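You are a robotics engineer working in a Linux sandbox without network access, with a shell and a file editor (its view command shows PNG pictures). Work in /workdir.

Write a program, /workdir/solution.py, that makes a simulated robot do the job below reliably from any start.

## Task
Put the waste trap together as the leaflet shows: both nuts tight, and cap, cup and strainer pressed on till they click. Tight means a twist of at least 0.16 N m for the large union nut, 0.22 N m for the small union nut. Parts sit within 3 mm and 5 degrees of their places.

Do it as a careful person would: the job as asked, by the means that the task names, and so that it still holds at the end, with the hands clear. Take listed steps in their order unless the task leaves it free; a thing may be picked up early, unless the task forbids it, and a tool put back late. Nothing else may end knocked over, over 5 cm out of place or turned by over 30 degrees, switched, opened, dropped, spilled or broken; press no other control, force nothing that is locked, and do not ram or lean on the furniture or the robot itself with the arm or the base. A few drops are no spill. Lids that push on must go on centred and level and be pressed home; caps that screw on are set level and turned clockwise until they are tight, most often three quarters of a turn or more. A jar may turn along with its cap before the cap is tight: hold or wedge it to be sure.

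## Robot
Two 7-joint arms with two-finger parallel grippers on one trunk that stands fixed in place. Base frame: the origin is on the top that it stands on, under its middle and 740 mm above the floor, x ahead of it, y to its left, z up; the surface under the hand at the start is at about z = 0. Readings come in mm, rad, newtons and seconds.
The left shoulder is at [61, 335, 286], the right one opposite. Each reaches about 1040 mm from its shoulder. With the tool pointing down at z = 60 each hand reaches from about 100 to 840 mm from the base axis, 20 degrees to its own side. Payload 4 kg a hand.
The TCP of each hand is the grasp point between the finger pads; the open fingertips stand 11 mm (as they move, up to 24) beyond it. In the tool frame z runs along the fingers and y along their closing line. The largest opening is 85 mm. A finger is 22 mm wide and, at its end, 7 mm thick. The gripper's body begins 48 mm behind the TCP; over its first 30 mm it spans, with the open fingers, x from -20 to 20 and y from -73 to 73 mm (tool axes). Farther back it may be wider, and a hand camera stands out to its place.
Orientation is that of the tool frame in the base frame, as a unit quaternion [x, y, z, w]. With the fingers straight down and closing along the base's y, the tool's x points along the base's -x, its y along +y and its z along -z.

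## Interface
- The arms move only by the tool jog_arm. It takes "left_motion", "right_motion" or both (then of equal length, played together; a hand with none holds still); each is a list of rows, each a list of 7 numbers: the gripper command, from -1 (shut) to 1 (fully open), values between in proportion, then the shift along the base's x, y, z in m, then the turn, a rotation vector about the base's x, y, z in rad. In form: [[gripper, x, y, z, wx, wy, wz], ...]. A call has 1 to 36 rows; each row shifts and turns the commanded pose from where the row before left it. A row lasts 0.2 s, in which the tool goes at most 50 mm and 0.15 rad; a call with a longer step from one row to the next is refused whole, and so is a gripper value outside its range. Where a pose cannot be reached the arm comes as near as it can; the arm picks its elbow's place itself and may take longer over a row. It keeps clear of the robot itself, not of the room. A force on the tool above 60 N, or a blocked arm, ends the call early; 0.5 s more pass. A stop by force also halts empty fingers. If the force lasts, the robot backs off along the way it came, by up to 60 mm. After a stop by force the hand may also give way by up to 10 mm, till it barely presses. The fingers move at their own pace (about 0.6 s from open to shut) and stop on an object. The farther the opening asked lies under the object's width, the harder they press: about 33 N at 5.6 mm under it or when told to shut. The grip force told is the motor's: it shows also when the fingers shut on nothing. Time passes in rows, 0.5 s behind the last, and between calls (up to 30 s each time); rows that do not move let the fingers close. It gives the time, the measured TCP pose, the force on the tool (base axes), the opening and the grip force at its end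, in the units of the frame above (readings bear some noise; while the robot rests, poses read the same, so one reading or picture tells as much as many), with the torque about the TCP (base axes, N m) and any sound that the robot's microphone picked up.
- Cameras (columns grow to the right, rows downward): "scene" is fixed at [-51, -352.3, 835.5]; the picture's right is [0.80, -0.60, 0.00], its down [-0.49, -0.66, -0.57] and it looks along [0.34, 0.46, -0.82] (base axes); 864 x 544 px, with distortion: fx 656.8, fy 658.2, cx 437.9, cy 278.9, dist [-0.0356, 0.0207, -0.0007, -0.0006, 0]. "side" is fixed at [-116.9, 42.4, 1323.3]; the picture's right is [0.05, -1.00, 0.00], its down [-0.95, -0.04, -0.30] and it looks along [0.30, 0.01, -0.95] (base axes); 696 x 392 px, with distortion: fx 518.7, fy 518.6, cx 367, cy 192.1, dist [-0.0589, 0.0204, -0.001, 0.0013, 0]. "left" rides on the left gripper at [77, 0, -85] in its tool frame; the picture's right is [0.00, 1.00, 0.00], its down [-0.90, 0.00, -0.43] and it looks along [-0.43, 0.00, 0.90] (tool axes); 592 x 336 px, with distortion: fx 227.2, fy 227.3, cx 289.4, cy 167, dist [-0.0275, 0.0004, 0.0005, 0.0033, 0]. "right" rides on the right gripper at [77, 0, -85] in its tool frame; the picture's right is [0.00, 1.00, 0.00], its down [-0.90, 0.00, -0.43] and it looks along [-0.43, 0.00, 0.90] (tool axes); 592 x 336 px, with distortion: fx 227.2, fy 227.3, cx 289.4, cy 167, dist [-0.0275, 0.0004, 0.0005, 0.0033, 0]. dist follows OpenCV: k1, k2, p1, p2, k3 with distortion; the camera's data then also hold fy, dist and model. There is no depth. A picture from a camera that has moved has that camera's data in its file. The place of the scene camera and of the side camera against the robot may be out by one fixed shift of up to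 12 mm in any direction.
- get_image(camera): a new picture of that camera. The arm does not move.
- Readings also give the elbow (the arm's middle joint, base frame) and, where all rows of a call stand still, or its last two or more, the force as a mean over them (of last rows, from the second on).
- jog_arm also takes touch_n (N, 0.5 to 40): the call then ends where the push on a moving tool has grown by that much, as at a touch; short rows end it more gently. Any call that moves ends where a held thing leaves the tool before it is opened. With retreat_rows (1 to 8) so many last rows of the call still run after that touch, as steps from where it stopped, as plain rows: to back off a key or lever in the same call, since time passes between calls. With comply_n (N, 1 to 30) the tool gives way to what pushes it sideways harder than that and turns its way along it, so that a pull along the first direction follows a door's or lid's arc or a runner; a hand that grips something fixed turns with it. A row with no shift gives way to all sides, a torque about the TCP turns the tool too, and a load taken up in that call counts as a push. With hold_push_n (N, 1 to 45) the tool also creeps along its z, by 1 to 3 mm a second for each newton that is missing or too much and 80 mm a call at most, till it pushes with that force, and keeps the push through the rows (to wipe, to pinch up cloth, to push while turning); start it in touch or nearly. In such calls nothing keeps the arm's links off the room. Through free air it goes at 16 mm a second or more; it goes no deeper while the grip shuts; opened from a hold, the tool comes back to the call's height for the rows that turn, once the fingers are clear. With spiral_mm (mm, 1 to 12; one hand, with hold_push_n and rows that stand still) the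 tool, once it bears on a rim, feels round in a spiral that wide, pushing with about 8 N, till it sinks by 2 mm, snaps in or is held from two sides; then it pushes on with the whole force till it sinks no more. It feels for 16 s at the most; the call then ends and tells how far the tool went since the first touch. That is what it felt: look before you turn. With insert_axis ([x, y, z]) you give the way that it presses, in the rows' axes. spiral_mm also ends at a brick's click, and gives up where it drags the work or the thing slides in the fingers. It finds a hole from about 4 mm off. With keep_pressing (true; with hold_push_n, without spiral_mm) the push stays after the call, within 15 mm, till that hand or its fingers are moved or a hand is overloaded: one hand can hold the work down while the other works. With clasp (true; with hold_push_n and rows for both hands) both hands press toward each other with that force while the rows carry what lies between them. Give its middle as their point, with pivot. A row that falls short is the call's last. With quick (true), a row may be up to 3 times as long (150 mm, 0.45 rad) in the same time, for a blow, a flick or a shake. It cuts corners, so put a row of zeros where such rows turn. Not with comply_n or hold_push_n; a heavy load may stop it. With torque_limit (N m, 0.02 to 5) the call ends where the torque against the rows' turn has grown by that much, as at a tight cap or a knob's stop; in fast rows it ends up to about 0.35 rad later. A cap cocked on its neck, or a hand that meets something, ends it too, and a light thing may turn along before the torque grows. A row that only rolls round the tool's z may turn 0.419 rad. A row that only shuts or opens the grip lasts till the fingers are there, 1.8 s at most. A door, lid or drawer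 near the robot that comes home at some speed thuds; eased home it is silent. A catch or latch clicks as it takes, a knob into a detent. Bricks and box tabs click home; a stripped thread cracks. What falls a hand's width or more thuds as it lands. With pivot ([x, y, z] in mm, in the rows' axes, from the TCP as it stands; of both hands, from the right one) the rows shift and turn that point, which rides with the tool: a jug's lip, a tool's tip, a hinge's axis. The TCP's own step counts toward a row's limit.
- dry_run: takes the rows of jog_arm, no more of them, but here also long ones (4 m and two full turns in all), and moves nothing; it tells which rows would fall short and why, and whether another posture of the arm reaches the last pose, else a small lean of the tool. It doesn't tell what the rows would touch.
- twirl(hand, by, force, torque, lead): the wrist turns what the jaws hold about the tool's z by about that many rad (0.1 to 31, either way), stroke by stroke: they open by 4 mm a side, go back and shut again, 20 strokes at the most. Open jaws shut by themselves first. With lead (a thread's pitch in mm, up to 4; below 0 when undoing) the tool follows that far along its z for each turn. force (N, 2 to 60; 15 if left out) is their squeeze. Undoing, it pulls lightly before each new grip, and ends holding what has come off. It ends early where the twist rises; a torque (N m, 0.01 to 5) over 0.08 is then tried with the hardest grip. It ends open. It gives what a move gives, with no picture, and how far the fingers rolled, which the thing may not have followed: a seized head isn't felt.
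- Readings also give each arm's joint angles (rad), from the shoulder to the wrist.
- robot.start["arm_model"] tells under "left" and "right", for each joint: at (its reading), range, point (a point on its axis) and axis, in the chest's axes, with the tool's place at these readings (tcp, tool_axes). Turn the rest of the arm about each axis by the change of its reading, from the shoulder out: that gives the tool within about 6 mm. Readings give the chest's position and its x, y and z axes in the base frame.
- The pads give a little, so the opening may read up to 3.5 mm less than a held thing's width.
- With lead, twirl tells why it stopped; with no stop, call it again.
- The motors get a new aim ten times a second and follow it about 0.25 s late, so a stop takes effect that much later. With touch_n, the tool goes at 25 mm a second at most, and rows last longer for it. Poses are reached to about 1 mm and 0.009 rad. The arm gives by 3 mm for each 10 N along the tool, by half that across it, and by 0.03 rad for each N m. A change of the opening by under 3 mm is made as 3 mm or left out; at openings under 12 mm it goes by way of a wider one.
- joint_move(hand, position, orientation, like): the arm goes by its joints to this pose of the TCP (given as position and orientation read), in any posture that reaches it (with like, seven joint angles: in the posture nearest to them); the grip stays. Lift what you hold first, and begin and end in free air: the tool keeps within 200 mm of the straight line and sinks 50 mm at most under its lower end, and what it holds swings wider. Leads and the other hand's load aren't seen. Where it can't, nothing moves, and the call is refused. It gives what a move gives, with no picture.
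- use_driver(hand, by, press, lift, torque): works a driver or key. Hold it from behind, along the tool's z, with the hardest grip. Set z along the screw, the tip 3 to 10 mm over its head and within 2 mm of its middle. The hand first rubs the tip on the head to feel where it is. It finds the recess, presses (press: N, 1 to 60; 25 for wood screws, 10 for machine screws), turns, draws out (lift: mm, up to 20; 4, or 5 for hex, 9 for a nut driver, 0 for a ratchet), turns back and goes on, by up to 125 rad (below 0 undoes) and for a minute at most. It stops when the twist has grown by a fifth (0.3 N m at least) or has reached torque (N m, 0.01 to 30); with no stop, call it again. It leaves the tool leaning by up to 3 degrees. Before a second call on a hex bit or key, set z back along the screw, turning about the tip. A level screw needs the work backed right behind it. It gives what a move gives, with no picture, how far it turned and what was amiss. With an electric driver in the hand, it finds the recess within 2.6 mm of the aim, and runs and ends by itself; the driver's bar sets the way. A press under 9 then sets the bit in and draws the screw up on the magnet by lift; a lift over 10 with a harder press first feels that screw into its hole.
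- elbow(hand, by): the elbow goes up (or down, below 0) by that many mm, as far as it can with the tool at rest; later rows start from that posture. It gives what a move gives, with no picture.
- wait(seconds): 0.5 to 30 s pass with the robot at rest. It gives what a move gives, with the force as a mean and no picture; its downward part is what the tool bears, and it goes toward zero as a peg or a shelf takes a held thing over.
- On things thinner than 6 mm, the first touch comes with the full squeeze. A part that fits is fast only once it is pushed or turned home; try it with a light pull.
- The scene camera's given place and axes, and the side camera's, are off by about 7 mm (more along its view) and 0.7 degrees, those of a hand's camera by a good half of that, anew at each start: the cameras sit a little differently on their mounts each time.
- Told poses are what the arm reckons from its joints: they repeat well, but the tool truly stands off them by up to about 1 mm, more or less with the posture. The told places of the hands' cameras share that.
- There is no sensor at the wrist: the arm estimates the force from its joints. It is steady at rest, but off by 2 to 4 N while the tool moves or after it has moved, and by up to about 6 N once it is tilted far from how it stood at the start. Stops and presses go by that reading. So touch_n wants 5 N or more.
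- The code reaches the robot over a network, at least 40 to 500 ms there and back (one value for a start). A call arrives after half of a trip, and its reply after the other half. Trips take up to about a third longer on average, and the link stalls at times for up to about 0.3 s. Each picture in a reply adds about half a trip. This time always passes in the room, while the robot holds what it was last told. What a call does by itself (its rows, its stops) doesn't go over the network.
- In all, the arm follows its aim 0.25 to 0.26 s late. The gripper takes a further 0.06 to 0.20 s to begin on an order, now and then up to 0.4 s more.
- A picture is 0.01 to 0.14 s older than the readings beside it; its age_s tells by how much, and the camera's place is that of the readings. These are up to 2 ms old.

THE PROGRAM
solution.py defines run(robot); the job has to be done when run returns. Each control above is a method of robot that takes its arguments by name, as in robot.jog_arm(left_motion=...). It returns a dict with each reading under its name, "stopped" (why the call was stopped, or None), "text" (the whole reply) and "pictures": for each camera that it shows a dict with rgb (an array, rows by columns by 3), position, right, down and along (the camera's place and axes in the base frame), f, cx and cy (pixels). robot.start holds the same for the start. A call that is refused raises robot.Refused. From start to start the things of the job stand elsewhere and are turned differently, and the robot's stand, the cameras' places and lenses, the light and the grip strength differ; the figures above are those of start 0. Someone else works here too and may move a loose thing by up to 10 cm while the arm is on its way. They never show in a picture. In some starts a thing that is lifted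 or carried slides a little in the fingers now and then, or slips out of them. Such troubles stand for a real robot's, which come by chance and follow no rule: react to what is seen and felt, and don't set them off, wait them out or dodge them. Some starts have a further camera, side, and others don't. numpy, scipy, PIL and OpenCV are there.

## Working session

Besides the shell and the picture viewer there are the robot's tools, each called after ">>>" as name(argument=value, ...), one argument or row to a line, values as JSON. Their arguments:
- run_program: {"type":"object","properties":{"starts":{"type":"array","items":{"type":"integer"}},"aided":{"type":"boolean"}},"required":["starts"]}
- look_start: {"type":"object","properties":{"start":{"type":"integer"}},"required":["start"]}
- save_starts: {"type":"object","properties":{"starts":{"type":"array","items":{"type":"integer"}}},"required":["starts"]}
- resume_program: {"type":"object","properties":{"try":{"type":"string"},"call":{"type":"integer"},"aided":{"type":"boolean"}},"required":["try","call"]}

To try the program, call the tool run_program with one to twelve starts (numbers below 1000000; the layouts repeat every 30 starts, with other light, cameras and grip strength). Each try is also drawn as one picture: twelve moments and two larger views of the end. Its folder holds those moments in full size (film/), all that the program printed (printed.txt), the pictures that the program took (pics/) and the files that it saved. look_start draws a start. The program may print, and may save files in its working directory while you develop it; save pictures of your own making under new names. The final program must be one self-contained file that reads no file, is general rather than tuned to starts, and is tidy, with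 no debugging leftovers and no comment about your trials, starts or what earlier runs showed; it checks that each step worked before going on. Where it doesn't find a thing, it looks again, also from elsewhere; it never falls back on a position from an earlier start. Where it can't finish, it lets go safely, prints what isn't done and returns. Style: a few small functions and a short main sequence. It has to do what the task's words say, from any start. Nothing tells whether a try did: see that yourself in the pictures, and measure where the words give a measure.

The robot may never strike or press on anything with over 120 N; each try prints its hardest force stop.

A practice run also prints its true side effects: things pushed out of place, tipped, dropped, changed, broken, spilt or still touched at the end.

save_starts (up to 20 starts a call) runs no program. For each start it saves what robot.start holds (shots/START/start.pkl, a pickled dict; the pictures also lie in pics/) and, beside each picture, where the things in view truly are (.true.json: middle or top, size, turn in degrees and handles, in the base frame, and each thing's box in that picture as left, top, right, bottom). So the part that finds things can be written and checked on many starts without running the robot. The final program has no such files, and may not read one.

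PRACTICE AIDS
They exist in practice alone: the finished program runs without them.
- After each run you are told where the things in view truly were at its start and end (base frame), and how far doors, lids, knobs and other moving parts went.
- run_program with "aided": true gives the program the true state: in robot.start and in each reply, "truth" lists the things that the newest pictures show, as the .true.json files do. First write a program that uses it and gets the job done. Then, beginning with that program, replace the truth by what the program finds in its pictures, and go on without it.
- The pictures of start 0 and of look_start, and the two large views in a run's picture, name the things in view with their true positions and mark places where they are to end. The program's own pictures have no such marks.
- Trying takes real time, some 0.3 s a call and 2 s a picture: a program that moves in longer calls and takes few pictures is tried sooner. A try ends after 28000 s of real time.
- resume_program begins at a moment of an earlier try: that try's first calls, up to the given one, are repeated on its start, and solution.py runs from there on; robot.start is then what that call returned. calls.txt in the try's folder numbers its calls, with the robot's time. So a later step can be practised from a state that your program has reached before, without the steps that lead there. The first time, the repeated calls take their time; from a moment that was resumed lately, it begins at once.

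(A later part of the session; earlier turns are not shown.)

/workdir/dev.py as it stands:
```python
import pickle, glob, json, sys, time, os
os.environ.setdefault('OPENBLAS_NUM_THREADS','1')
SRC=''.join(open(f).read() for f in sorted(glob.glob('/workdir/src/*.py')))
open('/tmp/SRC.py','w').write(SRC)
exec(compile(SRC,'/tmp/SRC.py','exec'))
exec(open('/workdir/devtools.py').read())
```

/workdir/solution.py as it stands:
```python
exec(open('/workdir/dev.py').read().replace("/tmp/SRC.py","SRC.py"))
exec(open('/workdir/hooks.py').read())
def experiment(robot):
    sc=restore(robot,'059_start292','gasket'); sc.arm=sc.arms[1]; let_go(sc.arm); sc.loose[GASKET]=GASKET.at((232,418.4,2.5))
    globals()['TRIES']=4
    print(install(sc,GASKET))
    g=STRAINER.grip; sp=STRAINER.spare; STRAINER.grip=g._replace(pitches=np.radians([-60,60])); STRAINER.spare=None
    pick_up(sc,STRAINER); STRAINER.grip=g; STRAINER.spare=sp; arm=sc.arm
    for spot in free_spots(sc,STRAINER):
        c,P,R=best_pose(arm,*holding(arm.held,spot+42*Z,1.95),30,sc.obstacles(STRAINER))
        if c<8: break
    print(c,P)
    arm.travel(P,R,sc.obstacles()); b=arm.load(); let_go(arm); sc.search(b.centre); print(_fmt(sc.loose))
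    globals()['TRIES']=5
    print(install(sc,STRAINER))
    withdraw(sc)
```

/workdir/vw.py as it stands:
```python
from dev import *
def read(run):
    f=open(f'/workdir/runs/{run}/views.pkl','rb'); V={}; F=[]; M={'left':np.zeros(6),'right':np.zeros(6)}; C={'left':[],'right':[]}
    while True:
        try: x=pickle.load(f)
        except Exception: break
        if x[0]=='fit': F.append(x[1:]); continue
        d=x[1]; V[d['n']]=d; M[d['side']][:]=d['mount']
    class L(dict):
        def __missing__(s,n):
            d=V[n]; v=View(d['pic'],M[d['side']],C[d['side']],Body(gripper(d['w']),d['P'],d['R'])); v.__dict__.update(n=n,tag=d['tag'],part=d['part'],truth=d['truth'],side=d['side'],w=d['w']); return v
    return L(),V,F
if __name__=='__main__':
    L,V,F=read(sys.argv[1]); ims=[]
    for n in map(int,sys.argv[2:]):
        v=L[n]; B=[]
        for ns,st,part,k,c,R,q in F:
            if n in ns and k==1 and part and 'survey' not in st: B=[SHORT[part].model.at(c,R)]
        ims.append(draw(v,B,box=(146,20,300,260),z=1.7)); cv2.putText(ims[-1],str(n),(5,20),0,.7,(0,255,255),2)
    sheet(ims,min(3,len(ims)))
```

```bash
cd /workdir; cat src/d_arm.py src/e_scene.py
```

```text
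# ---------------------------------------------------------------- moving

class Mishap(Exception):
    """A step went wrong in a way that a fresh look and another try may mend."""

    def __init__(self, what, place=None):
        super().__init__(what)
        self.place = place


def turns_between(first, second):
    return Rotation.from_matrix(second @ np.swapaxes(first, -1, -2)).as_rotvec()


def upright_tool(headings):
    return turn(np.multiply.outer(headings, Z)) @ DOWN


class Arm:
    """One arm. A posture is its bearing, lean, elbow bend and three wrist angles, with the elbow straight up."""
    UPPER, FORE, HAND = 420.8, 314.4, 309.4
    LOW, HIGH = np.array([[-2.4, -1.0, 0.25, -2.3, 0.3, -2.6], [2.4, 1.9, 2.5, 2.3, 1.95, 2.6]])
    FLIP = np.diag([-1.0, -1.0, 1.0])
    CEILING = 345  # the greatest height at which the TCP travels

    def __init__(self, robot, side, sign, sounds):
        self.robot, self.side, self.sign, self.sounds = robot, side, sign, sounds
        self.shoulder = np.array([60, 335 * sign, 286])
        self.mount = np.zeros(6)  # how the camera sits off its told place and axes
        self.casts = []  # the colour cast of each of its pictures
        self.held, self.hold = None, None  # the held body, in the tool frame, and the grip on it
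        self.note(robot.start)
        self.asked = self.opening

    def note(self, reply):
        self.position, self.joints = (np.array(reply[f'{self.side}_{key}'], float) for key in ('position', 'joint angles'))
        self.rotation = Rotation.from_quat(reply[f'{self.side}_orientation']).as_matrix()
        self.opening, self.squeeze = reply[f'{self.side}_opening'], reply[f'{self.side}_gripper_force']
        self.sounds += re.findall('snap|click|pop', str(reply.get('heard')))
        return reply

    def call(self, control, **arguments):
        try:
            return self.note(getattr(self.robot, control)(**arguments))
        except self.robot.Refused as refusal:
            raise Mishap(f'the robot refused: {refusal}') from refusal

    def load(self):
        """The held body in the room."""
        return self.held.carried(self.position, self.rotation)

    def points(self, opening):
        """Points all over the hand and what it holds, in the tool frame."""
        if self.held:
            return np.vstack([hand_points(round(self.opening)), self.held.outline(CAMERA)[0]])
        return hand_points(round(opening))

    def parking(self):
        return np.array([330, 610 * self.sign, 310.0]), upright_tool(self.sign * 2.2)

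    def postures(self, positions, rotations):
        wrists = positions - self.HAND * rotations[..., 2] - self.shoulder
        cosines = (norm(wrists) ** 2 - self.UPPER ** 2 - self.FORE ** 2) / (2 * self.UPPER * self.FORE)
        bends = np.clip(np.arccos(np.clip(cosines, -1, 1)), self.LOW[2] - 0.02, self.HIGH[2] + 0.02)
        bearings = np.arctan2(wrists[:, 1], wrists[:, 0])
        leans = angle_between(wrists, Z) - np.arctan2(self.FORE * np.sin(bends), self.UPPER + self.FORE * np.cos(bends))
        forearms = Rotation.from_euler('ZY', np.c_[bearings, leans + bends])
        return np.c_[bearings, leans, bends, (forearms.inv() * Rotation.from_matrix(rotations @ self.FLIP)).as_euler('ZYZ')]

    def poses(self, postures):
        uppers = Rotation.from_euler('ZY', postures[:, :2])
        forearms = uppers * Rotation.from_rotvec(postures[:, 2:3] * Y)
        rotations = (forearms * Rotation.from_euler('ZYZ', postures[:, 3:])).as_matrix() @ self.FLIP
        return self.shoulder + uppers.apply(self.UPPER * Z) + forearms.apply(self.FORE * Z) + self.HAND * rotations[..., 2], rotations

    def strain(self, positions, rotations):
        """A cost for each pose that grows near the joints' limits and is infinite beyond them."""
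        postures = self.postures(positions, rotations)
        room = np.minimum(postures - self.LOW, self.HIGH - postures)
        return np.where(room.min(1) > 0, 0.6 * np.exp(-abs(room) / 0.25).sum(1), np.inf)

    def effort(self, positions, rotations):
        """About how many seconds it takes to get to each pose."""
        changes = self.postures(positions, rotations) - self.postures(self.position[None], self.rotation[None])
        return abs(changes[:, 5]) / 0.7 + norm(positions - self.position) / 200

    def jog(self, shifts, turns, **options):
        """Plays the rows and tells whether a touch ended them."""
        rows = np.c_[np.full(len(shifts), np.clip(self.asked / 42.5 - 1, -1, 1)), np.divide(shifts, 1000), turns]
        for some in np.split(rows, range(36, len(rows), 36)):
            stopped = self.play(some, **options)
            if 'left the tool' in stopped and self.held:
                self.held = None
                raise Mishap('it slipped out of the fingers', self.position)
            if stopped and 'left the tool' not in stopped and not options:
                played = int(next(iter(re.findall(r'row (\d+)', stopped)), len(some)))
                self.play(some[:played][:-4:-1] * np.r_[1, [-1] * 6])
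                raise Mishap(f'the {self.side} arm met something and backed off')
            if stopped:
                return True
        return False

    def play(self, rows, **options):
        return self.call('jog_arm', **{f'{self.side}_motion': rows.tolist()}, **options)['stopped'] or ''

    def shift(self, shift, turning=(0, 0, 0), step=20, **options):
        count = int(max(norm(shift) / step, norm(turning) / 0.12)) + 1
        return self.jog([np.divide(shift, count)] * count, [np.divide(turning, count)] * count, **options)

    def feel(self, position, force):
        """Goes straight to a position unless something is in the way. A first touch may be just friction in the joints."""
        for _ in range(2):
            if not self.shift(position - self.position, step=5, touch_n=force):
                return

    def settle(self, position, rotation, tolerance=1):
        """Goes straight to a pose nearby and makes good what it falls short by."""
        for _ in range(4):
            shift, turning = position - self.position, turns_between(self.rotation, rotation)
            if norm(shift * [1, 1, 0.4]) > tolerance or norm(turning) > 0.012:
                self.shift(shift * (1 if norm(shift) > 2 else 0.7), turning)
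        self.expect(position, 3)

    def expect(self, position, tolerance):
        if norm((position - self.position) * [1, 1, 0.4]) > tolerance:
            raise Mishap(f'the {self.side} arm fell short of its goal')

    def grip(self, opening):
        self.asked = opening
        self.shift(0 * Z)

    def route(self, position, rotation, height, bulge):
        """Poses that go straight up to a height, across by the joints and bulging along x, and straight down."""
        def riser(foot, turned):
            return self.postures(np.linspace(foot, [*foot[:2], height], 12), np.tile(turned, (12, 1, 1)))

        up, down = riser(self.position, self.rotation), riser(position, rotation)[::-1]
        up[:, 5] = self.sign * self.joints[6] + wrap(up[:, 5] - self.sign * self.joints[6])
        positions, rotations = self.poses(np.vstack([up, np.linspace(up[-1], down[0], 30), down]))
        positions[12:-12, 0] += bulge * np.sqrt(np.linspace(0, 2, 30) * np.linspace(2, 0, 30))
        return positions, rotations

    def travel(self, position, rotation, bodies, opening=None):
        """Goes to a pose over the bodies, as low as clears them well."""
        self.asked = self.asked if opening is None else opening
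        points, best, least = self.points(max(self.opening, self.asked)), None, np.inf
        lowest = min(max(self.position[2], position[2]), self.CEILING)
        for bulge, height in lattice([0, -50, -100, 50, 100], np.r_[np.arange(lowest, self.CEILING, 30), self.CEILING]):
            positions, rotations = self.route(position, rotation, height, bulge)
            room = np.min([gaps(p + points @ r.T, bodies) for p, r in zip(positions[13:-13], rotations[13:-13])], 0)
            lack = np.maximum(20 - room, 0).sum()
            if room.min() > 2 and lack < least - 2:
                best, least = (np.vstack([self.position, positions]), np.vstack([[self.rotation], rotations])), lack
            if least <= 2:
                break
        if best is None:
            raise Mishap(f'the {self.side} arm finds no clear way')
        self.follow(*best)
        self.expect(position, 25)

    def follow(self, positions, rotations):
        """Follows closely spaced poses, easing in and out."""
        efforts = np.maximum(norm(np.diff(positions, axis=0)) / 40, norm(turns_between(rotations[:-1], rotations[1:])) / 0.14)
        times = np.r_[0, np.cumsum(efforts + 1e-6)]
        paces = np.r_[0, 0.4, np.ones(int(times[-1])), 0.6, 0.2]
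        moments = np.minimum(np.cumsum(paces) / paces.sum(), 1) * times[-1]
        places = np.transpose([np.interp(moments, times, column) for column in positions.T])
        turned = Slerp(times, Rotation.from_matrix(rotations))(moments).as_matrix()
        self.jog(np.diff(places, axis=0), turns_between(turned[:-1], turned[1:]))

    def unfold(self, position, rotation):
        """Goes by the joints into the posture with the elbow straight up."""
        angles = self.postures(position[None], rotation[None])[0] * [-self.sign, 1, 1, self.sign, 1, self.sign]
        self.call('joint_move', hand=self.side, position=position.tolist(), like=np.insert(angles, 2, 0).tolist(),
                  orientation=Rotation.from_matrix(rotation).as_quat().tolist())

    def park(self, bodies):
        """Goes out of the other arm's way and puts the elbow up again if it has swung aside."""
        self.travel(*self.parking(), bodies, 85)
        if abs(self.joints[2]) > 0.4:
            self.unfold(*self.parking())

    def look(self):
        picture = self.robot.get_image(camera=self.side)['pictures'][self.side]
        return View(picture, self.mount, self.casts, Body(gripper(self.opening), self.position, self.rotation))


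# ---------------------------------------------------------------- knowing where things are

SWEEP = [(307, 60, 0), (327, 338, 0.6), (350, 57, 1.6), (424, 113, 3.0), (408, 284, 3.5), (350, 303, 4.7)]
TABLE = np.array([[10, -600, -8], [630, 620, 104]])


def cheapest(costs, surcharge):
    """The index and total of the cheapest choice. The surcharge is dear to work out, so it is asked only while it can matter."""
    best, least, floor = None, np.inf, 4
    for i in np.argsort(costs):
        if costs[i] + 0.7 * floor >= least:
            break
        extra = surcharge(i)
        floor = min(floor, extra)
        if costs[i] + extra < least:
            best, least = i, costs[i] + extra
    return best, least


class Scene:
    """The arms, and where the things were last seen. The trap's body grows by each part that is done."""

    def __init__(self, robot):
        self.sounds = []  # of parts that snap on or pop off
        self.arms = [Arm(robot, 'left', 1, self.sounds), Arm(robot, 'right', -1, self.sounds)]
        self.arm, self.trap, self.props, self.loose, self.done = None, None, [], {}, []

    def seat(self, part):
        return part.at(self.trap.point(part.seat))

    def due(self):
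        return next(part for part in PARTS if part not in self.done)

    def top(self):
        return max([113] + [part.seat[2] + part.shape.half for part in self.done])

    def things(self, but=None):
        return [self.trap] * bool(self.trap) + self.clutter(but)

    def clutter(self, but=None):
        return self.props + [body for part, body in self.loose.items() if part is not but]

    def obstacles(self, but=None):
        return [FURNITURE, *self.things(but)]

    def use(self, arm):
        """Parks the arm that was at work, unless it is this one."""
        if self.arm not in (arm, None):
            self.arm.park(self.obstacles())
        self.arm = arm

    def look_round(self, place, count, distance=80, subject=None):
        """Views of a place from well different sides."""
        arm, views = self.arm, []
        headings, pitches, asides, backs = lattice(HEADINGS[::2], [0, -0.5, 0.6], [-35, 0, 60], distance + np.array([0, 40, 100, 160])).T
        rotations = upright_tool(headings) @ turn(pitches[:, None] * Y)
        positions = place - asides[:, None] * rotations[..., 0] - backs[:, None] * rotations[..., 2]
        eyes = positions + rotations @ CAMERA
        costs = norm(eyes - place) / 60 + arm.strain(positions, rotations) + 6 * abs(pitches) + RANDOM.uniform(0, 0.6, len(eyes))
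        probes = place + 20 * CIRCLE + 6 * Z

        @lru_cache(None)
        def drawback(i):
            if gaps(positions[i] + arm.points(85) @ rotations[i].T, self.obstacles()).min() < 20:
                return np.inf
            return 5 * hidden(eyes[i], probes, self.things(subject)).mean()

        for _ in range(count):
            best, _ = cheapest(costs + 0.15 * arm.effort(positions, rotations), drawback)
            if best is None:
                raise Mishap('there is no room to look')
            arm.travel(positions[best], rotations[best], self.obstacles(), None if arm.held else 85)
            views.append(arm.look())
            costs = costs + 5 * np.exp(-angle_between(eyes - place, eyes[best] - place) / 0.45)
        return views

    def sweep(self, arm, shift):
        """Views of an arm's half of the table."""
        self.use(arm)
        for x, y, heading in SWEEP:
            position = np.array([x, arm.sign * y, max(210, self.top() + 60)]) + shift * [1, arm.sign, 1]
            arm.travel(position, upright_tool(arm.sign * heading), self.obstacles(), 85)
            yield arm.look()

    def calibrate(self, views):
        """Finds the trap and, from how it looks from all sides, how the working arm's camera sits."""
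        self.trap = find_standing(views, self.trap or TRAP, 'neutral', (14, 74, 106))
        if find_standing(views, BOARD, 'green', (7,)).distance(self.trap.point([(45, 0, 4)]))[0] > 20:
            raise Mishap('the trap does not show on the board')
        close = [view for x in (0, 100) for view in self.look_round(self.trap.point((x, 0, self.top())), 2, 45)]
        own = [view for view in views + close if view.mount is self.arm.mount]
        for _ in range(2):
            self.trap, quality = refine(own, self.trap, STANDING, [4, 4, 0.04, 3, 3, 7, 0.01, 0.01, 0.01], self.clutter(), self.arm.mount)
        if quality < 0.35:
            self.arm.mount[:] = 0
            raise Mishap('the trap does not show clearly')

    def survey(self, shift=0 * Z):
        """Looks over the whole table with both arms."""
        views, self.loose = [], {}
        for arm in sorted(self.arms, key=lambda each: each is not self.arm):
            views += self.sweep(arm, shift)
            if not arm.mount.any():
                self.calibrate(views)
        self.track_trap(views)
        board = refine(views, find_standing(views, BOARD, 'green', (7,)), STANDING, [4, 4, 0.02], [self.trap])[0]
        leaflet = refine(views, find_standing(views, LEAFLET, 'neutral', (2,)), STANDING, [6, 8, 0.02], [self.trap])[0]
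        self.props = [board if board.rotation[0, 0] > 0 else board.moved(0, np.pi * Z), leaflet]
        self.update(views, *TABLE)

    def search(self, place):
        """Looks afresh at what lies round a place."""
        views = self.look_round(np.r_[place[:2], 20], 6, 170)
        self.track_trap(views)
        self.update(views, *np.clip(np.r_[place[:2], 0] + np.outer([-170, 170], [1, 1, 1]), *TABLE))

    def update(self, views, low, high):
        found = find_parts(views, [part for part in PARTS if part not in self.done], low, high,
                           [ROBOT, self.trap, self.props[1]], [self.trap, *self.props])
        self.loose.update(found)

    def fit_trap(self, views, trap, others):
        """The best fit of the trap, from where it is taken to be or, if that fits poorly, from places round about."""
        fits = [refine(views, trap, STANDING, [3, 3, 0.04], others)]
        if fits[0][1] < 0.36:
            for x, yaw in lattice([0, 100], [-0.2, -0.1, 0.1, 0.2]):
                start = trap.moved(trap.rotation @ (X - turn(yaw * Z) @ X) * x, yaw * Z)
                fits.append(refine(views, start, STANDING, [6, 6, 0.04], others))
            fits.append(refine(views, max(fits, key=lambda fit: fit[1])[0], STANDING, [3, 3, 0.04], others))
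        return max(fits, key=lambda fit: fit[1])

    def track_trap(self, views, others=()):
        """Follows the trap's small shifts, and looks for it again if it isn't where it was."""
        trap, quality = self.fit_trap(views, self.trap, [*others, *self.clutter()])
        if quality < 0.28:
            views = self.look_round(self.trap.point((45, 0, 60)), 5, self.top() + 30)
            trap, quality = self.fit_trap(views, find_standing(views, self.trap, 'neutral', (14, 74, 106)), [])
        if quality < 0.28:
            raise Mishap('the trap does not show clearly')
        self.trap = trap

    def track_top(self, view, part, others):
        """Takes the trap to stand right under one of its parts, which can lean or sit a little off."""
        seat, rest = self.seat(part), self.trap_with([each for each in self.done if each is not part])
        body, quality = refine([view], seat, STANDING[:2], [1.5, 1.5], [rest, *others])
        if quality > 0.35 and norm(body.centre - seat.centre) < 3:
            self.trap = self.trap.moved(body.centre - seat.centre)

    def confirm(self, part, views, doubt=False):
        """Measures a loose part again in close views, the last of which has to show it by itself."""
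        others, known = self.things(part), self.loose[part]
        body, quality = refine_part(views, part, known, others, (3, 3, 2, 0.08, 0.08))
        if doubt:
            level = body.centre[2] - part.depth(body.axis)[()]
            fits = poses_near(part, body.centre, level + np.array([-3, 0, 3]), views, others)
            fits += [refine_part(views, part, part.at(body.centre, axis), others) for axis in part.ways(body.axis)[1:]]
            body, _ = max([(body, quality + 0.04), *fits], key=lambda fit: fit[1])
        if agreement(views[-1:], body, others) < 0.25 or not doubt and body.axis @ known.axis < 0.9:
            raise Mishap('it does not lie as it was seen')
        self.loose[part] = part.settled(body, others)

    def inspect(self, part):
        """Looks for the part on the trap, and notes where it is. A fit that sinks into the trap has only found the trap's edges."""
        views = self.look_round(self.seat(part).centre, 3, 60, part)
        self.loose.pop(part, None)
        self.track_trap(views, [self.seat(part)])
        seat = self.seat(part)

        def worth(fit):
            return fit[1] * (fit[0].centre[2] > part.seat[2] - 3)

        fit = refine_part(views, part, seat, self.things(), (1.5, 1.5, 3, 0.06, 0.06))
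        if worth(fit) < 0.4:
            levels = np.arange(part.seat[2] - part.shape.half, self.top() + 4, 3)
            fit = max([(fit[0], fit[1] + 0.04), *poses_near(part, seat.centre, levels, views, self.things())], key=worth)
        if worth(fit) > 0.35:
            self.loose[part] = part.settled(fit[0], [])

    def offset(self, part):
        """How far a part is beside its seat, above it, and tilted."""
        body = self.loose[part]
        shift = body.centre - self.seat(part).centre
        return norm(shift[:2]), shift[2], angle_between(body.axis, Z)

    def trap_with(self, parts):
        solids = [solid(part.shape, part.seat) for part in parts]
        return Body(solids + TRAP.solids, self.trap.centre, self.trap.rotation, len(solids) + TRAP.seen)

    def finish(self, part):
        del self.loose[part]
        self.done.append(part)
        self.trap = self.trap_with(self.done)

    def reopen(self, part):
        """Takes a part and those on top of it to be loose again, and returns them."""
        parts = self.done[self.done.index(part):]
        self.loose.update({each: self.seat(each) for each in parts})
        del self.done[-len(parts):]
        self.trap = self.trap_with(self.done)
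        return parts
```

```bash
cd /workdir; cat src/f_plan.py
```

```text
# ---------------------------------------------------------------- choosing how to hold and to place

Grasp = namedtuple('Grasp', 'cost arm grip position rotation opening')
APPROACH = 55  # how far back along the fingers a grasp begins
SLACK = 10  # how much wider than a part the fingers open to let it go
REGRASP = 20  # the cost of setting a part down to take it anew


def crowding(points, bodies):
    """A cost that grows as the points come near the bodies' solids and is infinite where they touch."""
    nearest = gaps(points, bodies)
    return 2 * np.exp(-nearest / 4).sum() if nearest.min() > 0.6 else np.inf


def swept(position, rotation, opening):
    """The points that the hand passes on its way down and along its fingers to a pose."""
    way = [-back * rotation[:, 2] + up * Z for back, up in ((0, 0), (12, 0), (30, 0), (APPROACH, 0), (APPROACH, 40), (0, 40))]
    return (position + np.array(way)[:, None] + hand_points(round(opening)) @ rotation.T).reshape(-1, 3)


def holding(held, centre, tilt=0):
    """Tool poses, one for each heading, that put a held body's centre there and give it that tilt."""
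    rotations = upright_tool(HEADINGS)
    axes = rotations @ held.axis
    rotations = turn(swing(axes, np.sin(tilt) * unit(axes * [1, 1, 0]) + np.cos(tilt) * Z)) @ rotations
    return centre - rotations @ held.centre, rotations


def best_pose(arm, positions, rotations, opening, bodies, rise=APPROACH):
    """The pose that suits the arm best and that the open hand can reach and leave, as (cost, position, rotation)."""
    costs = (arm.strain(positions, rotations) + arm.strain(positions + rise * Z, rotations)
             + 0.05 * arm.effort(positions, rotations) + np.where(rotations[:, 2, 2] < -0.45, 0, np.inf))
    best, cost = cheapest(costs, lambda i: crowding(swept(positions[i], rotations[i], opening), bodies))
    return cost, positions[best or 0], rotations[best or 0]


def hover_height(scene, part):
    """How far above its seat a part is held while it is lined up."""
    return scene.top() + 22 + part.shape.half - part.seat[2]


def plan_placing(scene, arm, part, held):
    return best_pose(arm, *holding(held, scene.seat(part).centre + part.travel * Z), part.grip.width + SLACK,
                     scene.obstacles(part), hover_height(scene, part))


def plan_sighting(scene, part, position, rotation):
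    """A place near the one over the seat from which the camera sees the seat past the hand and its load."""
    arm, ahead = scene.arm, unit(rotation[:, 0] * [1, 1, 0])
    probes = scene.seat(part).centre + (part.travel - part.shape.half) * Z + part.shape.radius * CIRCLE
    probes[:, 2] = np.maximum(probes[:, 2], 113)
    places = position + lattice([0, -25, -50], [0, -30, 30]) @ [ahead, np.cross(Z, ahead)]

    def drawback(i):
        if gaps(places[i] + arm.points(0) @ rotation.T, scene.obstacles()).min() < 10:
            return np.inf
        hand = [Body(gripper(arm.opening), places[i], rotation), arm.held.carried(places[i], rotation)]
        return 4 * hidden(places[i] + rotation @ CAMERA, probes, hand).mean()

    costs = norm(places - position) / 50 + arm.strain(places, np.tile(rotation, (len(places), 1, 1)))
    return places[np.argmin([cost + drawback(i) for i, cost in enumerate(costs)])]


def grasp_poses(part, grip, body):
    """Tool poses all round a part, with their openings and what speaks against them."""
    spins, pitches, walls, depths, slacks = lattice(
        HEADINGS, grip.pitches, sorted({grip.wall, -grip.wall}), [1, 0.55] if grip.beyond else [1], [16, 8]).T
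    level = unit(np.cross(Z, body.axis) + 1e-6 * Y)
    rotations = np.c_[np.cross(level, body.axis), level, body.axis] @ upright_tool(spins) @ turn(pitches[:, None] * Y)
    corners = 0 * spins if grip.beyond else 11 * np.sign(pitches)
    offsets = np.c_[corners, walls, grip.beyond * depths - fingertip(grip.width)]
    positions = body.centre + (grip.height - part.shape.half) * body.axis + np.einsum('nij,nj->ni', rotations, offsets)
    slants = angle_between(rotations[..., 2], -Z)
    costs = (4 * abs(pitches) + 1.5 * slants + 3 * abs(rotations[:, 2, 1]) + 3 * (1 - depths) + (16 - slacks) / 8
             + np.where(slants < 1, 0, np.inf))
    return positions, rotations, grip.span + slacks, costs


def grasps_with(scene, part, grip, body):
    """For each arm, the best way to take a part that lies so with that grip."""
    others = scene.obstacles(part)
    positions, rotations, openings, costs = grasp_poses(part, grip, body)

    @lru_cache(None)
    def placing(arm, centre, axis):
        detour = REGRASP + 15 * max(0, np.arccos(-axis[2]) - 1)
        return min(detour, plan_placing(scene, arm, part, part.at(centre, np.array(axis)))[0] if grip is part.grip else np.inf)

    def surcharge(arm, i):
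        position, rotation = positions[i], rotations[i]
        coming = swept(position, rotation, openings[i])
        near, shut = (position + hand_points(round(width + 4)) @ rotation.T for width in (grip.span, grip.width))
        cost = crowding(np.vstack([coming, shut]), others) + 0.3 * crowding(np.vstack([coming, near]), [body])
        centre, axis = (body.centre - position) @ rotation, body.axis @ rotation
        return cost if cost == np.inf else cost + placing(arm, tuple(centre.round()), tuple(axis.round(2)))

    for arm in scene.arms:
        reach = arm.strain(positions, rotations) + arm.strain(positions - APPROACH * rotations[..., 2], rotations)
        change = 1.5 * (arm is not scene.arm) + 0.05 * arm.effort(positions, rotations)
        best, cost = cheapest(costs + reach + change, lambda i: surcharge(arm, i))
        if best is not None:
            yield Grasp(cost, arm, grip, positions[best], rotations[best], openings[best])


def best_grasp(scene, part, body):
    """The best way to take a part, if at all possible so that it can go straight onto the trap, or None."""
    grasps = list(grasps_with(scene, part, part.grip, body))
    if part.spare and all(grasp.cost > REGRASP for grasp in grasps):
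        grasps += grasps_with(scene, part, part.spare, body)
    return min(grasps, key=lambda grasp: grasp.cost, default=None)


def plan_grasp(scene, part):
    grasp = best_grasp(scene, part, scene.loose[part])
    if grasp is None:
        raise Mishap('the fingers find no room round it')
    return grasp


def free_spots(scene, part):
    """Level spots for a part on the board or the table, the roomy and near ones first. They keep well off the part that is due."""
    spots, rim = [], (part.shape.reach + 12) * CIRCLE
    for spot in lattice(np.arange(230, 460, 28.), np.arange(-330, 360, 28.), LEVELS[:2]):
        level = ((scene.props[0].distance(spot * [1, 1, 0] + rim + 4 * Z) < 0) == (spot[2] > 0)).all()
        if level and gaps(spot + rim + 20 * Z, [scene.trap, *scene.props]).min() > 15:
            room = min([70] + [norm((body.centre - spot)[:2]) - other.shape.reach - part.shape.reach - 50 * (other is scene.due())
                               for other, body in scene.loose.items() if other is not part])
            spots += [(norm(spot - scene.arm.position) / 4 - room, spot)] * int(room > 20)
    return [spot for _, spot in sorted(spots, key=lambda each: each[0])]


def plan_parking(scene, part):
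    """Where to set the held part down so that it can best be taken again, as the tool's pose and the part's.

    It goes upright if the hand allows, else so tilted that it falls upright, else leaning, else on its side.
    """
    arm, spots, choices = scene.arm, free_spots(scene, part), []
    for tilt in [0, 0.5, 1.05, np.pi / 2] if part.shape.half < part.shape.radius else [0, np.pi / 2]:
        for spot in spots:
            centre = spot + (part.depth([0, 0, np.cos(tilt)]) + 4 * (tilt > 1)) * Z
            cost, position, rotation = best_pose(arm, *holding(arm.held, centre, tilt), arm.hold.span + SLACK, scene.obstacles(part))
            if cost < 6:
                body = arm.held.carried(position, rotation) if tilt > 1 else part.at(spot + part.shape.half * Z)
                grasp = best_grasp(scene, part, body)
                choices.append((cost + (grasp.cost if grasp else 99), position, rotation, body))
                if len(choices) > 9 or grasp and grasp.cost < REGRASP:
                    break
        if choices:
            return min(choices, key=lambda choice: choice[0])[1:]
    raise Mishap('there is no free spot to set it down')
```

```bash
cd /workdir; cat src/g_job.py
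```

```text
# ---------------------------------------------------------------- the steps

TRIES = 10


def pick_up(scene, part):
    scene.use(plan_grasp(scene, part).arm)
    views = scene.look_round(scene.loose[part].centre, 2 if scene.loose[part].axis[2] > 0.7 else 4, 70, part)
    scene.confirm(part, views, doubt=True)
    (_, arm, grip, position, rotation, opening), planned = plan_grasp(scene, part), scene.loose[part]
    held = planned.seen_from(position, rotation)
    scene.use(arm)
    arm.travel(position - APPROACH * rotation[:, 2], rotation, scene.obstacles(), opening)
    scene.confirm(part, views + [arm.look()])
    position = position + scene.loose[part].centre - planned.centre
    arm.settle(position - APPROACH * rotation[:, 2], rotation)
    arm.feel(position, 6)
    if norm(position - arm.position) > 3:
        raise Mishap('the fingers met something on their way')
    if part is GASKET:
        arm.shift(-6 * Z, step=1.2, touch_n=6)
    elif part is BLUE and planned.axis[2] < 1:  # lying askew, it can rock away under the fingertips
        arm.shift(2 * rotation[:, 2])
    arm.grip(0)
    if abs(arm.opening - grip.width) > min(4, grip.width / 2):
        raise Mishap('the fingers did not close on it')
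    arm.held, arm.hold = held.moved((position - arm.position)[2] * rotation[2]), grip
    if arm.shift(25 * Z, step=5, touch_n=10):
        let_go(arm)
        scene.sounds.append('snap')
        raise Mishap('it holds fast against a light pull')
    del scene.loose[part]


def let_go(arm):
    opening = arm.hold.span + SLACK if arm.held else arm.opening + SLACK * (arm.squeeze > 5)
    arm.held = None
    arm.grip(opening)
    arm.shift(-30 * arm.rotation[:, 2], step=5, touch_n=20)


def set_down(scene, part):
    arm = scene.arm
    position, rotation, body = plan_parking(scene, part)
    arm.travel(position + 30 * Z, rotation, scene.obstacles())
    arm.shift(position - 10 * Z - arm.position, step=4, touch_n=5)
    scene.loose[part] = body
    let_go(arm)


def measure_load(arm, part, view):
    """Measures how the part lies in the fingers, which keep it from rolling unless they hold it by its wall."""
    twists, roll = np.kron(np.eye(2), arm.rotation.T)[:5], 0.03 if part.grip.wall else 1e-4
    spreads = [1, 0.8, 0.6, roll, 0.03], [5, 1.5, 4, roll, 0.12]
    if part is RED:  # half hidden by a finger, whose edges mislead
        view, twists, spreads = view.reddened(), np.eye(6)[:5], [[2, 2, 0.6, 0.04, 0.04]] * 2
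    as_taken, slid = (refine([view], arm.load(), twists, spread) for spread in spreads)
    body, quality = slid if slid[1] > as_taken[1] + 0.12 else as_taken
    if quality < 0.17 or abs(arm.opening - part.grip.width) > 2.5:
        raise Mishap('it does not lie in the fingers as it should')
    arm.held = body.seen_from(arm.position, arm.rotation)


def line_up(scene, part, rotation):
    """Brings the held part upright over its seat, by views that show both."""
    arm = scene.arm

    def hover():
        return scene.seat(part).centre + hover_height(scene, part) * Z - rotation @ arm.held.centre

    for _ in range(4):
        expected = hover()
        arm.travel(plan_sighting(scene, part, expected, rotation), rotation, scene.obstacles())
        view = arm.look()
        measure_load(arm, part, view)
        scene.track_trap([view], [arm.load()])
        if part in GOES_ON:
            scene.track_top(view, GOES_ON[part], [arm.load()])
        tilt = swing(arm.load().axis, Z)
        rotation = turn(tilt * (norm(tilt) > 0.035)) @ arm.rotation
        if norm((hover() - expected)[:2]) < 5 and norm(tilt) < 0.1:
            return arm.settle(hover(), rotation)
    raise Mishap('it does not line up with its seat')


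def lower(scene, part):
    """Lowers the held part to where it rests. Where it is held up, it is nudged and then feels round for the way."""
    arm = scene.arm

    def held_up(step, force):
        rest = part.seat[2] + part.travel
        arm.shift((rest - 3 - arm.load().centre[2]) * Z, step=step, touch_n=force)
        return arm.load().centre[2] > rest + 5

    if held_up(5, 6) and held_up(1.5, 12):
        arm.jog([0 * Z] * 2, [0 * Z] * 2, hold_push_n=10, spiral_mm=3, insert_axis=[0, 0, -1])
        if held_up(5, 6):
            raise Mishap('it does not go on')
        scene.trap = scene.trap.moved((arm.load().centre - scene.seat(part).centre) * [1, 1, 0])


def hook_on(scene, part):
    """Slips a ring over its tube like a button through its hole: one side first, which then guides the rest on."""
    arm, bore = scene.arm, part.shape.profile[0, 0]
    centre, pull = scene.seat(part).centre + part.travel * Z, -1 if part is RED else -1.7

    def pose(side, beyond, above, tilt):
        """The tool's pose that dips the ring toward a side, with the edge of its bore there that far from the rim."""
        lip, tilted = bore * side - part.shape.half * Z, turn(tilt * np.cross(Z, side))
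        rotation = turn(swing(arm.load().axis, tilted @ Z)) @ arm.rotation
        return centre + lip + beyond * side + above * Z - tilted @ lip - rotation @ arm.held.centre, rotation

    sides = unit(np.outer([1, -1], arm.rotation[:, 0] * [1, 1, 0]))
    side = sides[arm.strain(*map(np.array, zip(*[pose(side, 0, 0, 0.34) for side in sides]))).argmin()]
    for stage in (2.5, 6, 0.34), (2.5, -4, 0.34), (pull, -4, 0.34), (pull, -4, 0.08):
        position, rotation = pose(side, *stage)
        arm.shift(position - arm.position, turns_between(arm.rotation, rotation), step=2)
    position, rotation = pose(side, pull, -9, 0.03)
    arm.shift(position - arm.position, turns_between(arm.rotation, rotation), step=2, touch_n=5)


def put_on(scene, part):
    """Takes the held part to the trap, or sets it down for a better grasp. Tells whether it is on the trap."""
    arm = scene.arm
    cost, _, rotation = plan_placing(scene, arm, part, arm.held)
    if cost == np.inf or arm.hold is not part.grip:
        set_down(scene, part)
        return False
    line_up(scene, part, rotation)
    (hook_on if part in SEALS else lower)(scene, part)
    scene.loose[part] = arm.load()
    let_go(arm)
    return True


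def reach_down(scene, part, opening, tips, aside=0 * Z, clear=False):
    """Brings the upright hand down the part's axis until the fingertips are at that height or, unless the way has to be clear, touch.

    Returns the pose that it came from.
    """
    arm = scene.arm
    goal = np.r_[scene.seat(part).centre[:2], tips + fingertip(opening)] + aside
    rise = max(scene.top(), scene.loose[part].centre[2] + part.shape.reach) + 12 - tips
    cost, position, rotation = best_pose(arm, np.tile(goal, (len(HEADINGS), 1)), upright_tool(HEADINGS), opening,
                                         [FURNITURE, *scene.clutter(part)], rise)
    if cost == np.inf:
        raise Mishap('the hand cannot get over it')
    arm.travel(position + rise * Z, rotation, scene.obstacles(), opening)
    arm.settle(position + rise * Z, rotation)
    arm.feel(arm.position - rise * Z, 6)
    if clear and arm.position[2] > goal[2] + 4:
        raise Mishap('the fingers met something on their way')
    return position + rise * Z, rotation


def flip_on(scene, part):
    """Tips a ring that hangs by one side of its tube's rim over toward the other side."""
    side = unit((scene.loose[part].centre - scene.seat(part).centre) * [1, 1, 0])
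    rim = part.seat[2] - part.shape.half + part.travel
    reach_down(scene, part, 0, rim + 3, 28 * side)
    scene.arm.shift(-30 * side, step=3, touch_n=6)
    scene.arm.shift(25 * Z)


def ease_over(scene):
    """Levels the small ring where it is wedged on the hose's shoulder, with the fingers close round the neck above it."""
    neck, shoulder = HOSE.shape.profile[3]
    origin = reach_down(scene, RED, 2 * neck + SLACK, HOSE.seat[2] + shoulder + 9)
    scene.arm.grip(2 * neck + 1)
    scene.arm.shift(-11 * Z, step=1.5)
    scene.arm.grip(2 * neck + SLACK)
    scene.arm.settle(*origin, tolerance=2)


def clicked(scene):
    return scene.sounds[-1:] in (['snap'], ['click'])


def press(scene, part):
    """Pushes the part home with the fingertips. Tells whether it has clicked, if it is to.

    A ring that is jammed askew on its tube's rim is first tamped flush with it.
    """
    arm, bottom = scene.arm, part.seat[2] - part.shape.half
    _, above, tilt = scene.offset(part)
    jammed = part in SEALS and above > part.travel - 14
    if jammed and tilt > 0.6:
        flip_on(scene, part)
    if part is RED and not jammed and above > 15:
        ease_over(scene)
    for opening, height in [(part.push[0] - 10, part.travel)] * int(jammed) + [part.push]:
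        origin = reach_down(scene, part, opening, bottom + height - 1)
        arm.jog([0 * Z] * 10, [0 * Z] * 10, hold_push_n=26 if part in CLICKING else 8)
        if part in CLICKING and not clicked(scene):
            arm.jog([0 * Z] * 10, [0 * Z] * 10, hold_push_n=34)
        if part in SEALS:
            arm.grip(2 * part.shape.radius + SLACK)
        arm.settle(*origin, tolerance=2)
    return part not in CLICKING or clicked(scene)


def proof_twist(arm, torque):
    """Whether what is between the fingers bears that torque clockwise."""
    opening = arm.opening
    arm.grip(0)
    borne = arm.jog([0 * Z] * 20, [-0.006 * Z] * 20, torque_limit=torque)
    arm.grip(opening)
    return borne


def screw(scene, part):
    """Turns the nut clockwise. Tells whether it has come tight."""
    arm, grip, torque = scene.arm, part.grip, part.twist + 0.13
    bottom = scene.loose[part].centre[2] - part.shape.half
    above, _ = reach_down(scene, part, grip.width + SLACK, bottom + grip.height - grip.beyond + 1, clear=True)
    tight = any('torque asked' in arm.call('twirl', hand=arm.side, by=15, force=15, torque=torque, lead=2.5)['text']
                for _ in range(2))
    tight = tight and proof_twist(arm, torque)
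    arm.shift(above - arm.position)
    return tight


def square_up(scene, part):
    """Centres the gasket, so that it drops over the cup's lip, by nipping it and the equally wide cup both ways."""
    arm, width = scene.arm, 2 * part.shape.radius
    above, _ = reach_down(scene, part, width + SLACK, part.seat[2] - 10, clear=True)
    for last in False, True:
        arm.grip(width - 2)
        arm.grip(width + SLACK)
        if not last:
            arm.shift(0 * Z, np.sign(arm.sign * arm.joints[6] + 1e-6) * np.pi / 2 * Z)
    arm.shift(above - arm.position)
    return True


def engaged(scene, part):
    """Whether the part is so far onto its place that pushing or turning takes it home."""
    beside, above, tilt = scene.offset(part)
    if part in SEALS:
        return beside < 5 + 8 * tilt and above < part.travel + 3
    return beside < 5 and above < 10 and tilt < (0.4 if part in NUTS else 0.15)


def seated(scene, part):
    """Whether the part is at its place. A nut's thread keeps it true, so that only its height can be wrong."""
    beside, above, tilt = scene.offset(part)
    if part in NUTS:
        return engaged(scene, part) and above < 4
    return np.hypot(beside, above - 0.5) < 2.8 and tilt < (0.15 if part in SEALS else 0.085)


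def advance(scene, part, afresh):
    """Takes a part as far toward its seat as it goes in one try. Tubes and sealing rings mostly drop home by themselves."""
    if afresh:
        scene.sounds.clear()
        pick_up(scene, part)
        if not put_on(scene, part):
            return
    drive_home = screw if part in NUTS else square_up if part is GASKET else press
    fast = afresh and part in TUBES + SEALS or drive_home(scene, part)
    scene.inspect(part)
    if part not in scene.loose:
        raise Mishap('it does not show on the trap', scene.seat(part).centre)
    if fast and seated(scene, part):
        scene.finish(part)


def in_the_way(scene, part):
    """A loose part that has to be set aside before this one can be taken, or None."""
    body, cleared = scene.loose[part], copy(scene)
    cleared.loose = {other: scene.loose[other] for other in scene.loose if other is not part}
    for other in [None, *sorted(cleared.loose, key=lambda each: norm(scene.loose[each].centre - body.centre))[:3]]:
        cleared.loose.pop(other, None)
        if best_grasp(cleared, part, body):
            return other
    return None


def recover(scene, part, mishap):
    """Frees the hand and looks for the part afresh: on the trap, where things went wrong, and all over the table."""
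    arm = scene.arm
    if arm.held:
        arm.shift(max(0, scene.seat(part).centre[2] + hover_height(scene, part) - arm.load().centre[2]) * Z)
        set_down(scene, part)
        return
    let_go(arm)
    if abs(arm.joints[2]) > 0.8:
        arm.shift(max(0, scene.top() + 140 - arm.position[2]) * Z)
        arm.unfold(arm.position, arm.rotation)
    place = scene.loose.pop(part).centre if part in scene.loose else mishap.place
    if place is None or norm((place - scene.seat(part).centre)[:2]) < 45:
        scene.inspect(part)
    if place is not None and part not in scene.loose:
        scene.search(place)
    if part not in scene.loose:
        scene.survey(RANDOM.uniform([-40, -40, 0], [0, 80, 60]))


def install(scene, part):
    """Tries until the part is home. One that a further push has not moved on is taken off and put on anew."""
    mishap, handled, afresh = None, part, True
    for _ in range(TRIES):
        try:
            if mishap:
                recover(scene, handled, mishap)
            mishap, handled = None, part
            if scene.sounds[-1:] == ['pop'] and CUP in scene.done and not all(install(scene, each) for each in scene.reopen(CUP)):
                return False
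            if part not in scene.loose:
                raise Mishap('it is nowhere to be seen')
            stuck = not afresh and part not in NUTS and best_grasp(scene, part, scene.loose[part]) is not None
            afresh = stuck or not engaged(scene, part)
            handled = afresh and in_the_way(scene, part) or part
            if handled is part:
                advance(scene, part, afresh)
            else:
                pick_up(scene, handled)
                set_down(scene, handled)
        except Mishap as trouble:
            mishap = trouble
            print(f'{handled.name}: {mishap}')
        if part in scene.done:
            return True
    return False


def prepare(scene):
    """Unfolds the arms and finds the things. Tells whether that has worked."""
    for attempt in range(4):
        try:
            for arm in scene.arms:
                arm.unfold(*arm.parking())
            scene.survey(RANDOM.uniform([-40, -40, 0], [0, 80, 60]) * (attempt > 0))
            return True
        except Mishap as mishap:
            print(f'first look: {mishap}')
    return False


def withdraw(scene):
    """Lowers what is still held until it rests, lets it go, and takes the hand away."""
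    arm = scene.arm
    try:
        if arm and arm.held:
            arm.shift(-arm.load().centre[2] * Z, step=5, touch_n=6)
            let_go(arm)
        scene.use(None)
    except Mishap as mishap:
        print(f'the hand is not parked: {mishap}')


def run(robot):
    scene = Scene(robot)
    finished = prepare(scene) and all(install(scene, part) for part in PARTS)
    withdraw(scene)
    print('The trap is assembled.' if finished else 'Not done: ' + ', '.join(part.name for part in PARTS if part not in scene.done))
```

```bash
cd /workdir; ./lgp 062_start292 gasket 200 200 | grep -v ' \. [rl] ' | grep -v 'solids 15' | tail -n +26 | head -70; python vw.py 062_start292 0 1
```

```text
 752.6 > track_trap [call 22]
 756.7 view 8 ([338.0, 90.0, 203.0], 0) T[338.2, 90. , 0. ] -89.0
 758.7 view 9 ([338.0, 90.0, 203.0], 0) T[338.2, 90. , 0. ] -89.0
 764.4 view 10 ([338.0, 90.0, 203.0], 0) T[338.2, 90. , 0. ] -89.0
 767.2 view 11 ([338.0, 90.0, 203.0], 0) T[338.2, 90. , 0. ] -89.0
 774.0 view 12 ([338.0, 90.0, 203.0], 0) T[338.2, 90. , 0. ] -89.0
 774.0 < find_parts {}
 774.0 > survey [-29.2 65.2 12.7] [call 32]
 781.0 view 13 ([338.0, 90.0, 203.0], 0) T[338.2, 90. , 0. ] -89.0
 783.8 view 14 ([338.0, 90.0, 203.0], 0) T[338.2, 90. , 0. ] -89.0
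 786.6 view 15 ([338.0, 90.0, 203.0], 0) T[338.2, 90. , 0. ] -89.0
 789.8 view 16 ([338.0, 90.0, 203.0], 0) T[338.2, 90. , 0. ] -89.0
 791.9 view 17 ([338.0, 90.0, 203.0], 0) T[338.2, 90. , 0. ] -89.0
 794.9 view 18 ([338.0, 90.0, 203.0], 0) T[338.2, 90. , 0. ] -89.0
 810.8 view 19 ([338.0, 90.0, 203.0], 0) T[338.2, 90. , 0. ] -89.0
 813.5 view 20 ([338.0, 90.0, 203.0], 0) T[338.2, 90. , 0. ] -89.0
 816.6 view 21 ([338.0, 90.0, 203.0], 0) T[338.2, 90. , 0. ] -89.0
 819.8 view 22 ([338.0, 90.0, 203.0], 0) T[338.2, 90. , 0. ] -89.0
 821.9 view 23 ([338.0, 90.0, 203.0], 0) T[338.2, 90. , 0. ] -89.0
 824.9 view 24 ([338.0, 90.0, 203.0], 0) T[338.2, 90. , 0. ] -89.0
 824.9 > track_trap [call 58]
 824.9 refine v[21, 22, 23, 24] solids 4 <[338.3 45.6 0. ] t0.0> d[-3.4 -1.3 0. ] rot[ 0. 0. -0.3] q 0.57 
 824.9 refine v[21, 22, 23, 24] solids 2 <[516.9 14.1 0. ] t0.0> d[ 0.4 -1.8 0. ] rot[0. 0. 0.7] q 0.58 
 824.9 < find_parts {strainer:<[ 381.6 -243.7 22.5] t20.6>}
 824.9 > recover gasket [call 58]
 840.4 > inspect gasket [call 60]
 843.5 view 25 ([338.0, 90.0, 203.0], 0) T[338.2, 90. , 0. ] -89.0
 848.4 view 26 ([338.0, 90.0, 203.0], 0) T[338.2, 90. , 0. ] -89.0
 852.0 view 27 ([338.0, 90.0, 203.0], 0) T[338.2, 90. , 0. ] -89.0
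 852.0 > track_trap [call 66]
 852.0 refine v[25, 26, 27] solids 1 <[338.7 89.3 204. ] t0.2> d[ 0.5 -0.4 1.5] rot[ 0.1 -0.1 0. ] q 0.56 
 852.0 < offset (0.66, 1.46, 0.00)
 852.0 < engaged True
 852.0 > advance gasket False [call 66]
 852.0 > square_up gasket [call 66]
 866.0 < square_up True
 866.0 > inspect gasket [call 74]
 867.5 view 28 ([338.0, 90.0, 203.0], 0) T[338.2, 90. , 0. ] -89.0
 870.2 view 29 ([338.0, 90.0, 203.0], 0) T[338.2, 90. , 0. ] -89.0
 874.4 view 30 ([338.0, 90.0, 203.0], 0) T[338.2, 90. , 0. ] -89.0
 874.4 > track_trap [call 80]
 874.4 refine v[28, 29, 30] solids 1 <[338.6 89.5 204. ] t0.2> d[ 0.4 -0.1 1.5] rot[-0.1 0.1 0. ] q 0.53 
 874.4 < offset (0.37, 1.50, 0.00)
 874.4 < seated True
 874.4 < install True
 874.4 > pick_up strainer [call 80]
 874.4 ! plan_grasp the fingers find no room round it
 874.4 ! pick_up the fingers find no room round it
 874.4 Traceback (most recent call last):
 File "<string>", line 78, in run
 File "solution.py", line 8, in experiment
 pick_up(sc,STRAINER); STRAINER.grip=g; STRAINER.spare=sp; arm=sc.arm
 ~~~~~~~^^^^^^^^^^^^^
 File "<string>", line 37, in g
 File "SRC.py", line 1282, in pick_up
 scene.use(plan_grasp(scene, part).arm)
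 ~~~~~~~~~~^^^^^^^^^^^^^
 File "<string>", line 37, in g
 File "SRC.py", line 1239, in plan_grasp
 raise Mishap('the fingers find no room round it')
<run_path>.Mishap: the fingers find no room round it
```

View /workdir/v/a.png

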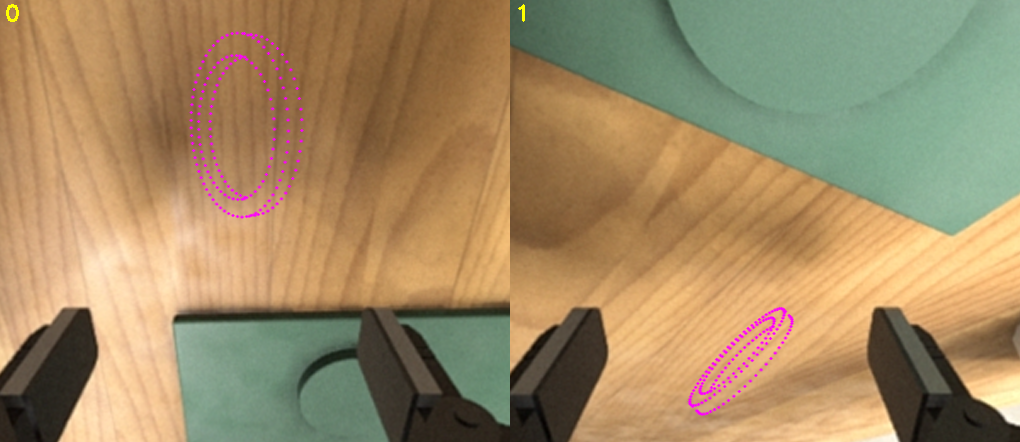

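```bash
cd /workdir; cp solution.py /tmp/exp_062.py; cat src/*.py > solution.py; awk 'length>141' solution.py | wc -l; python -m pyflakes solution.py 2>&1 | head; python -c "import solution; print('ok')"; rm -rf /tmp/src_063; cp -r src /tmp/src_063
```

```text
0
python3.13: No module named pyflakes
ok
```

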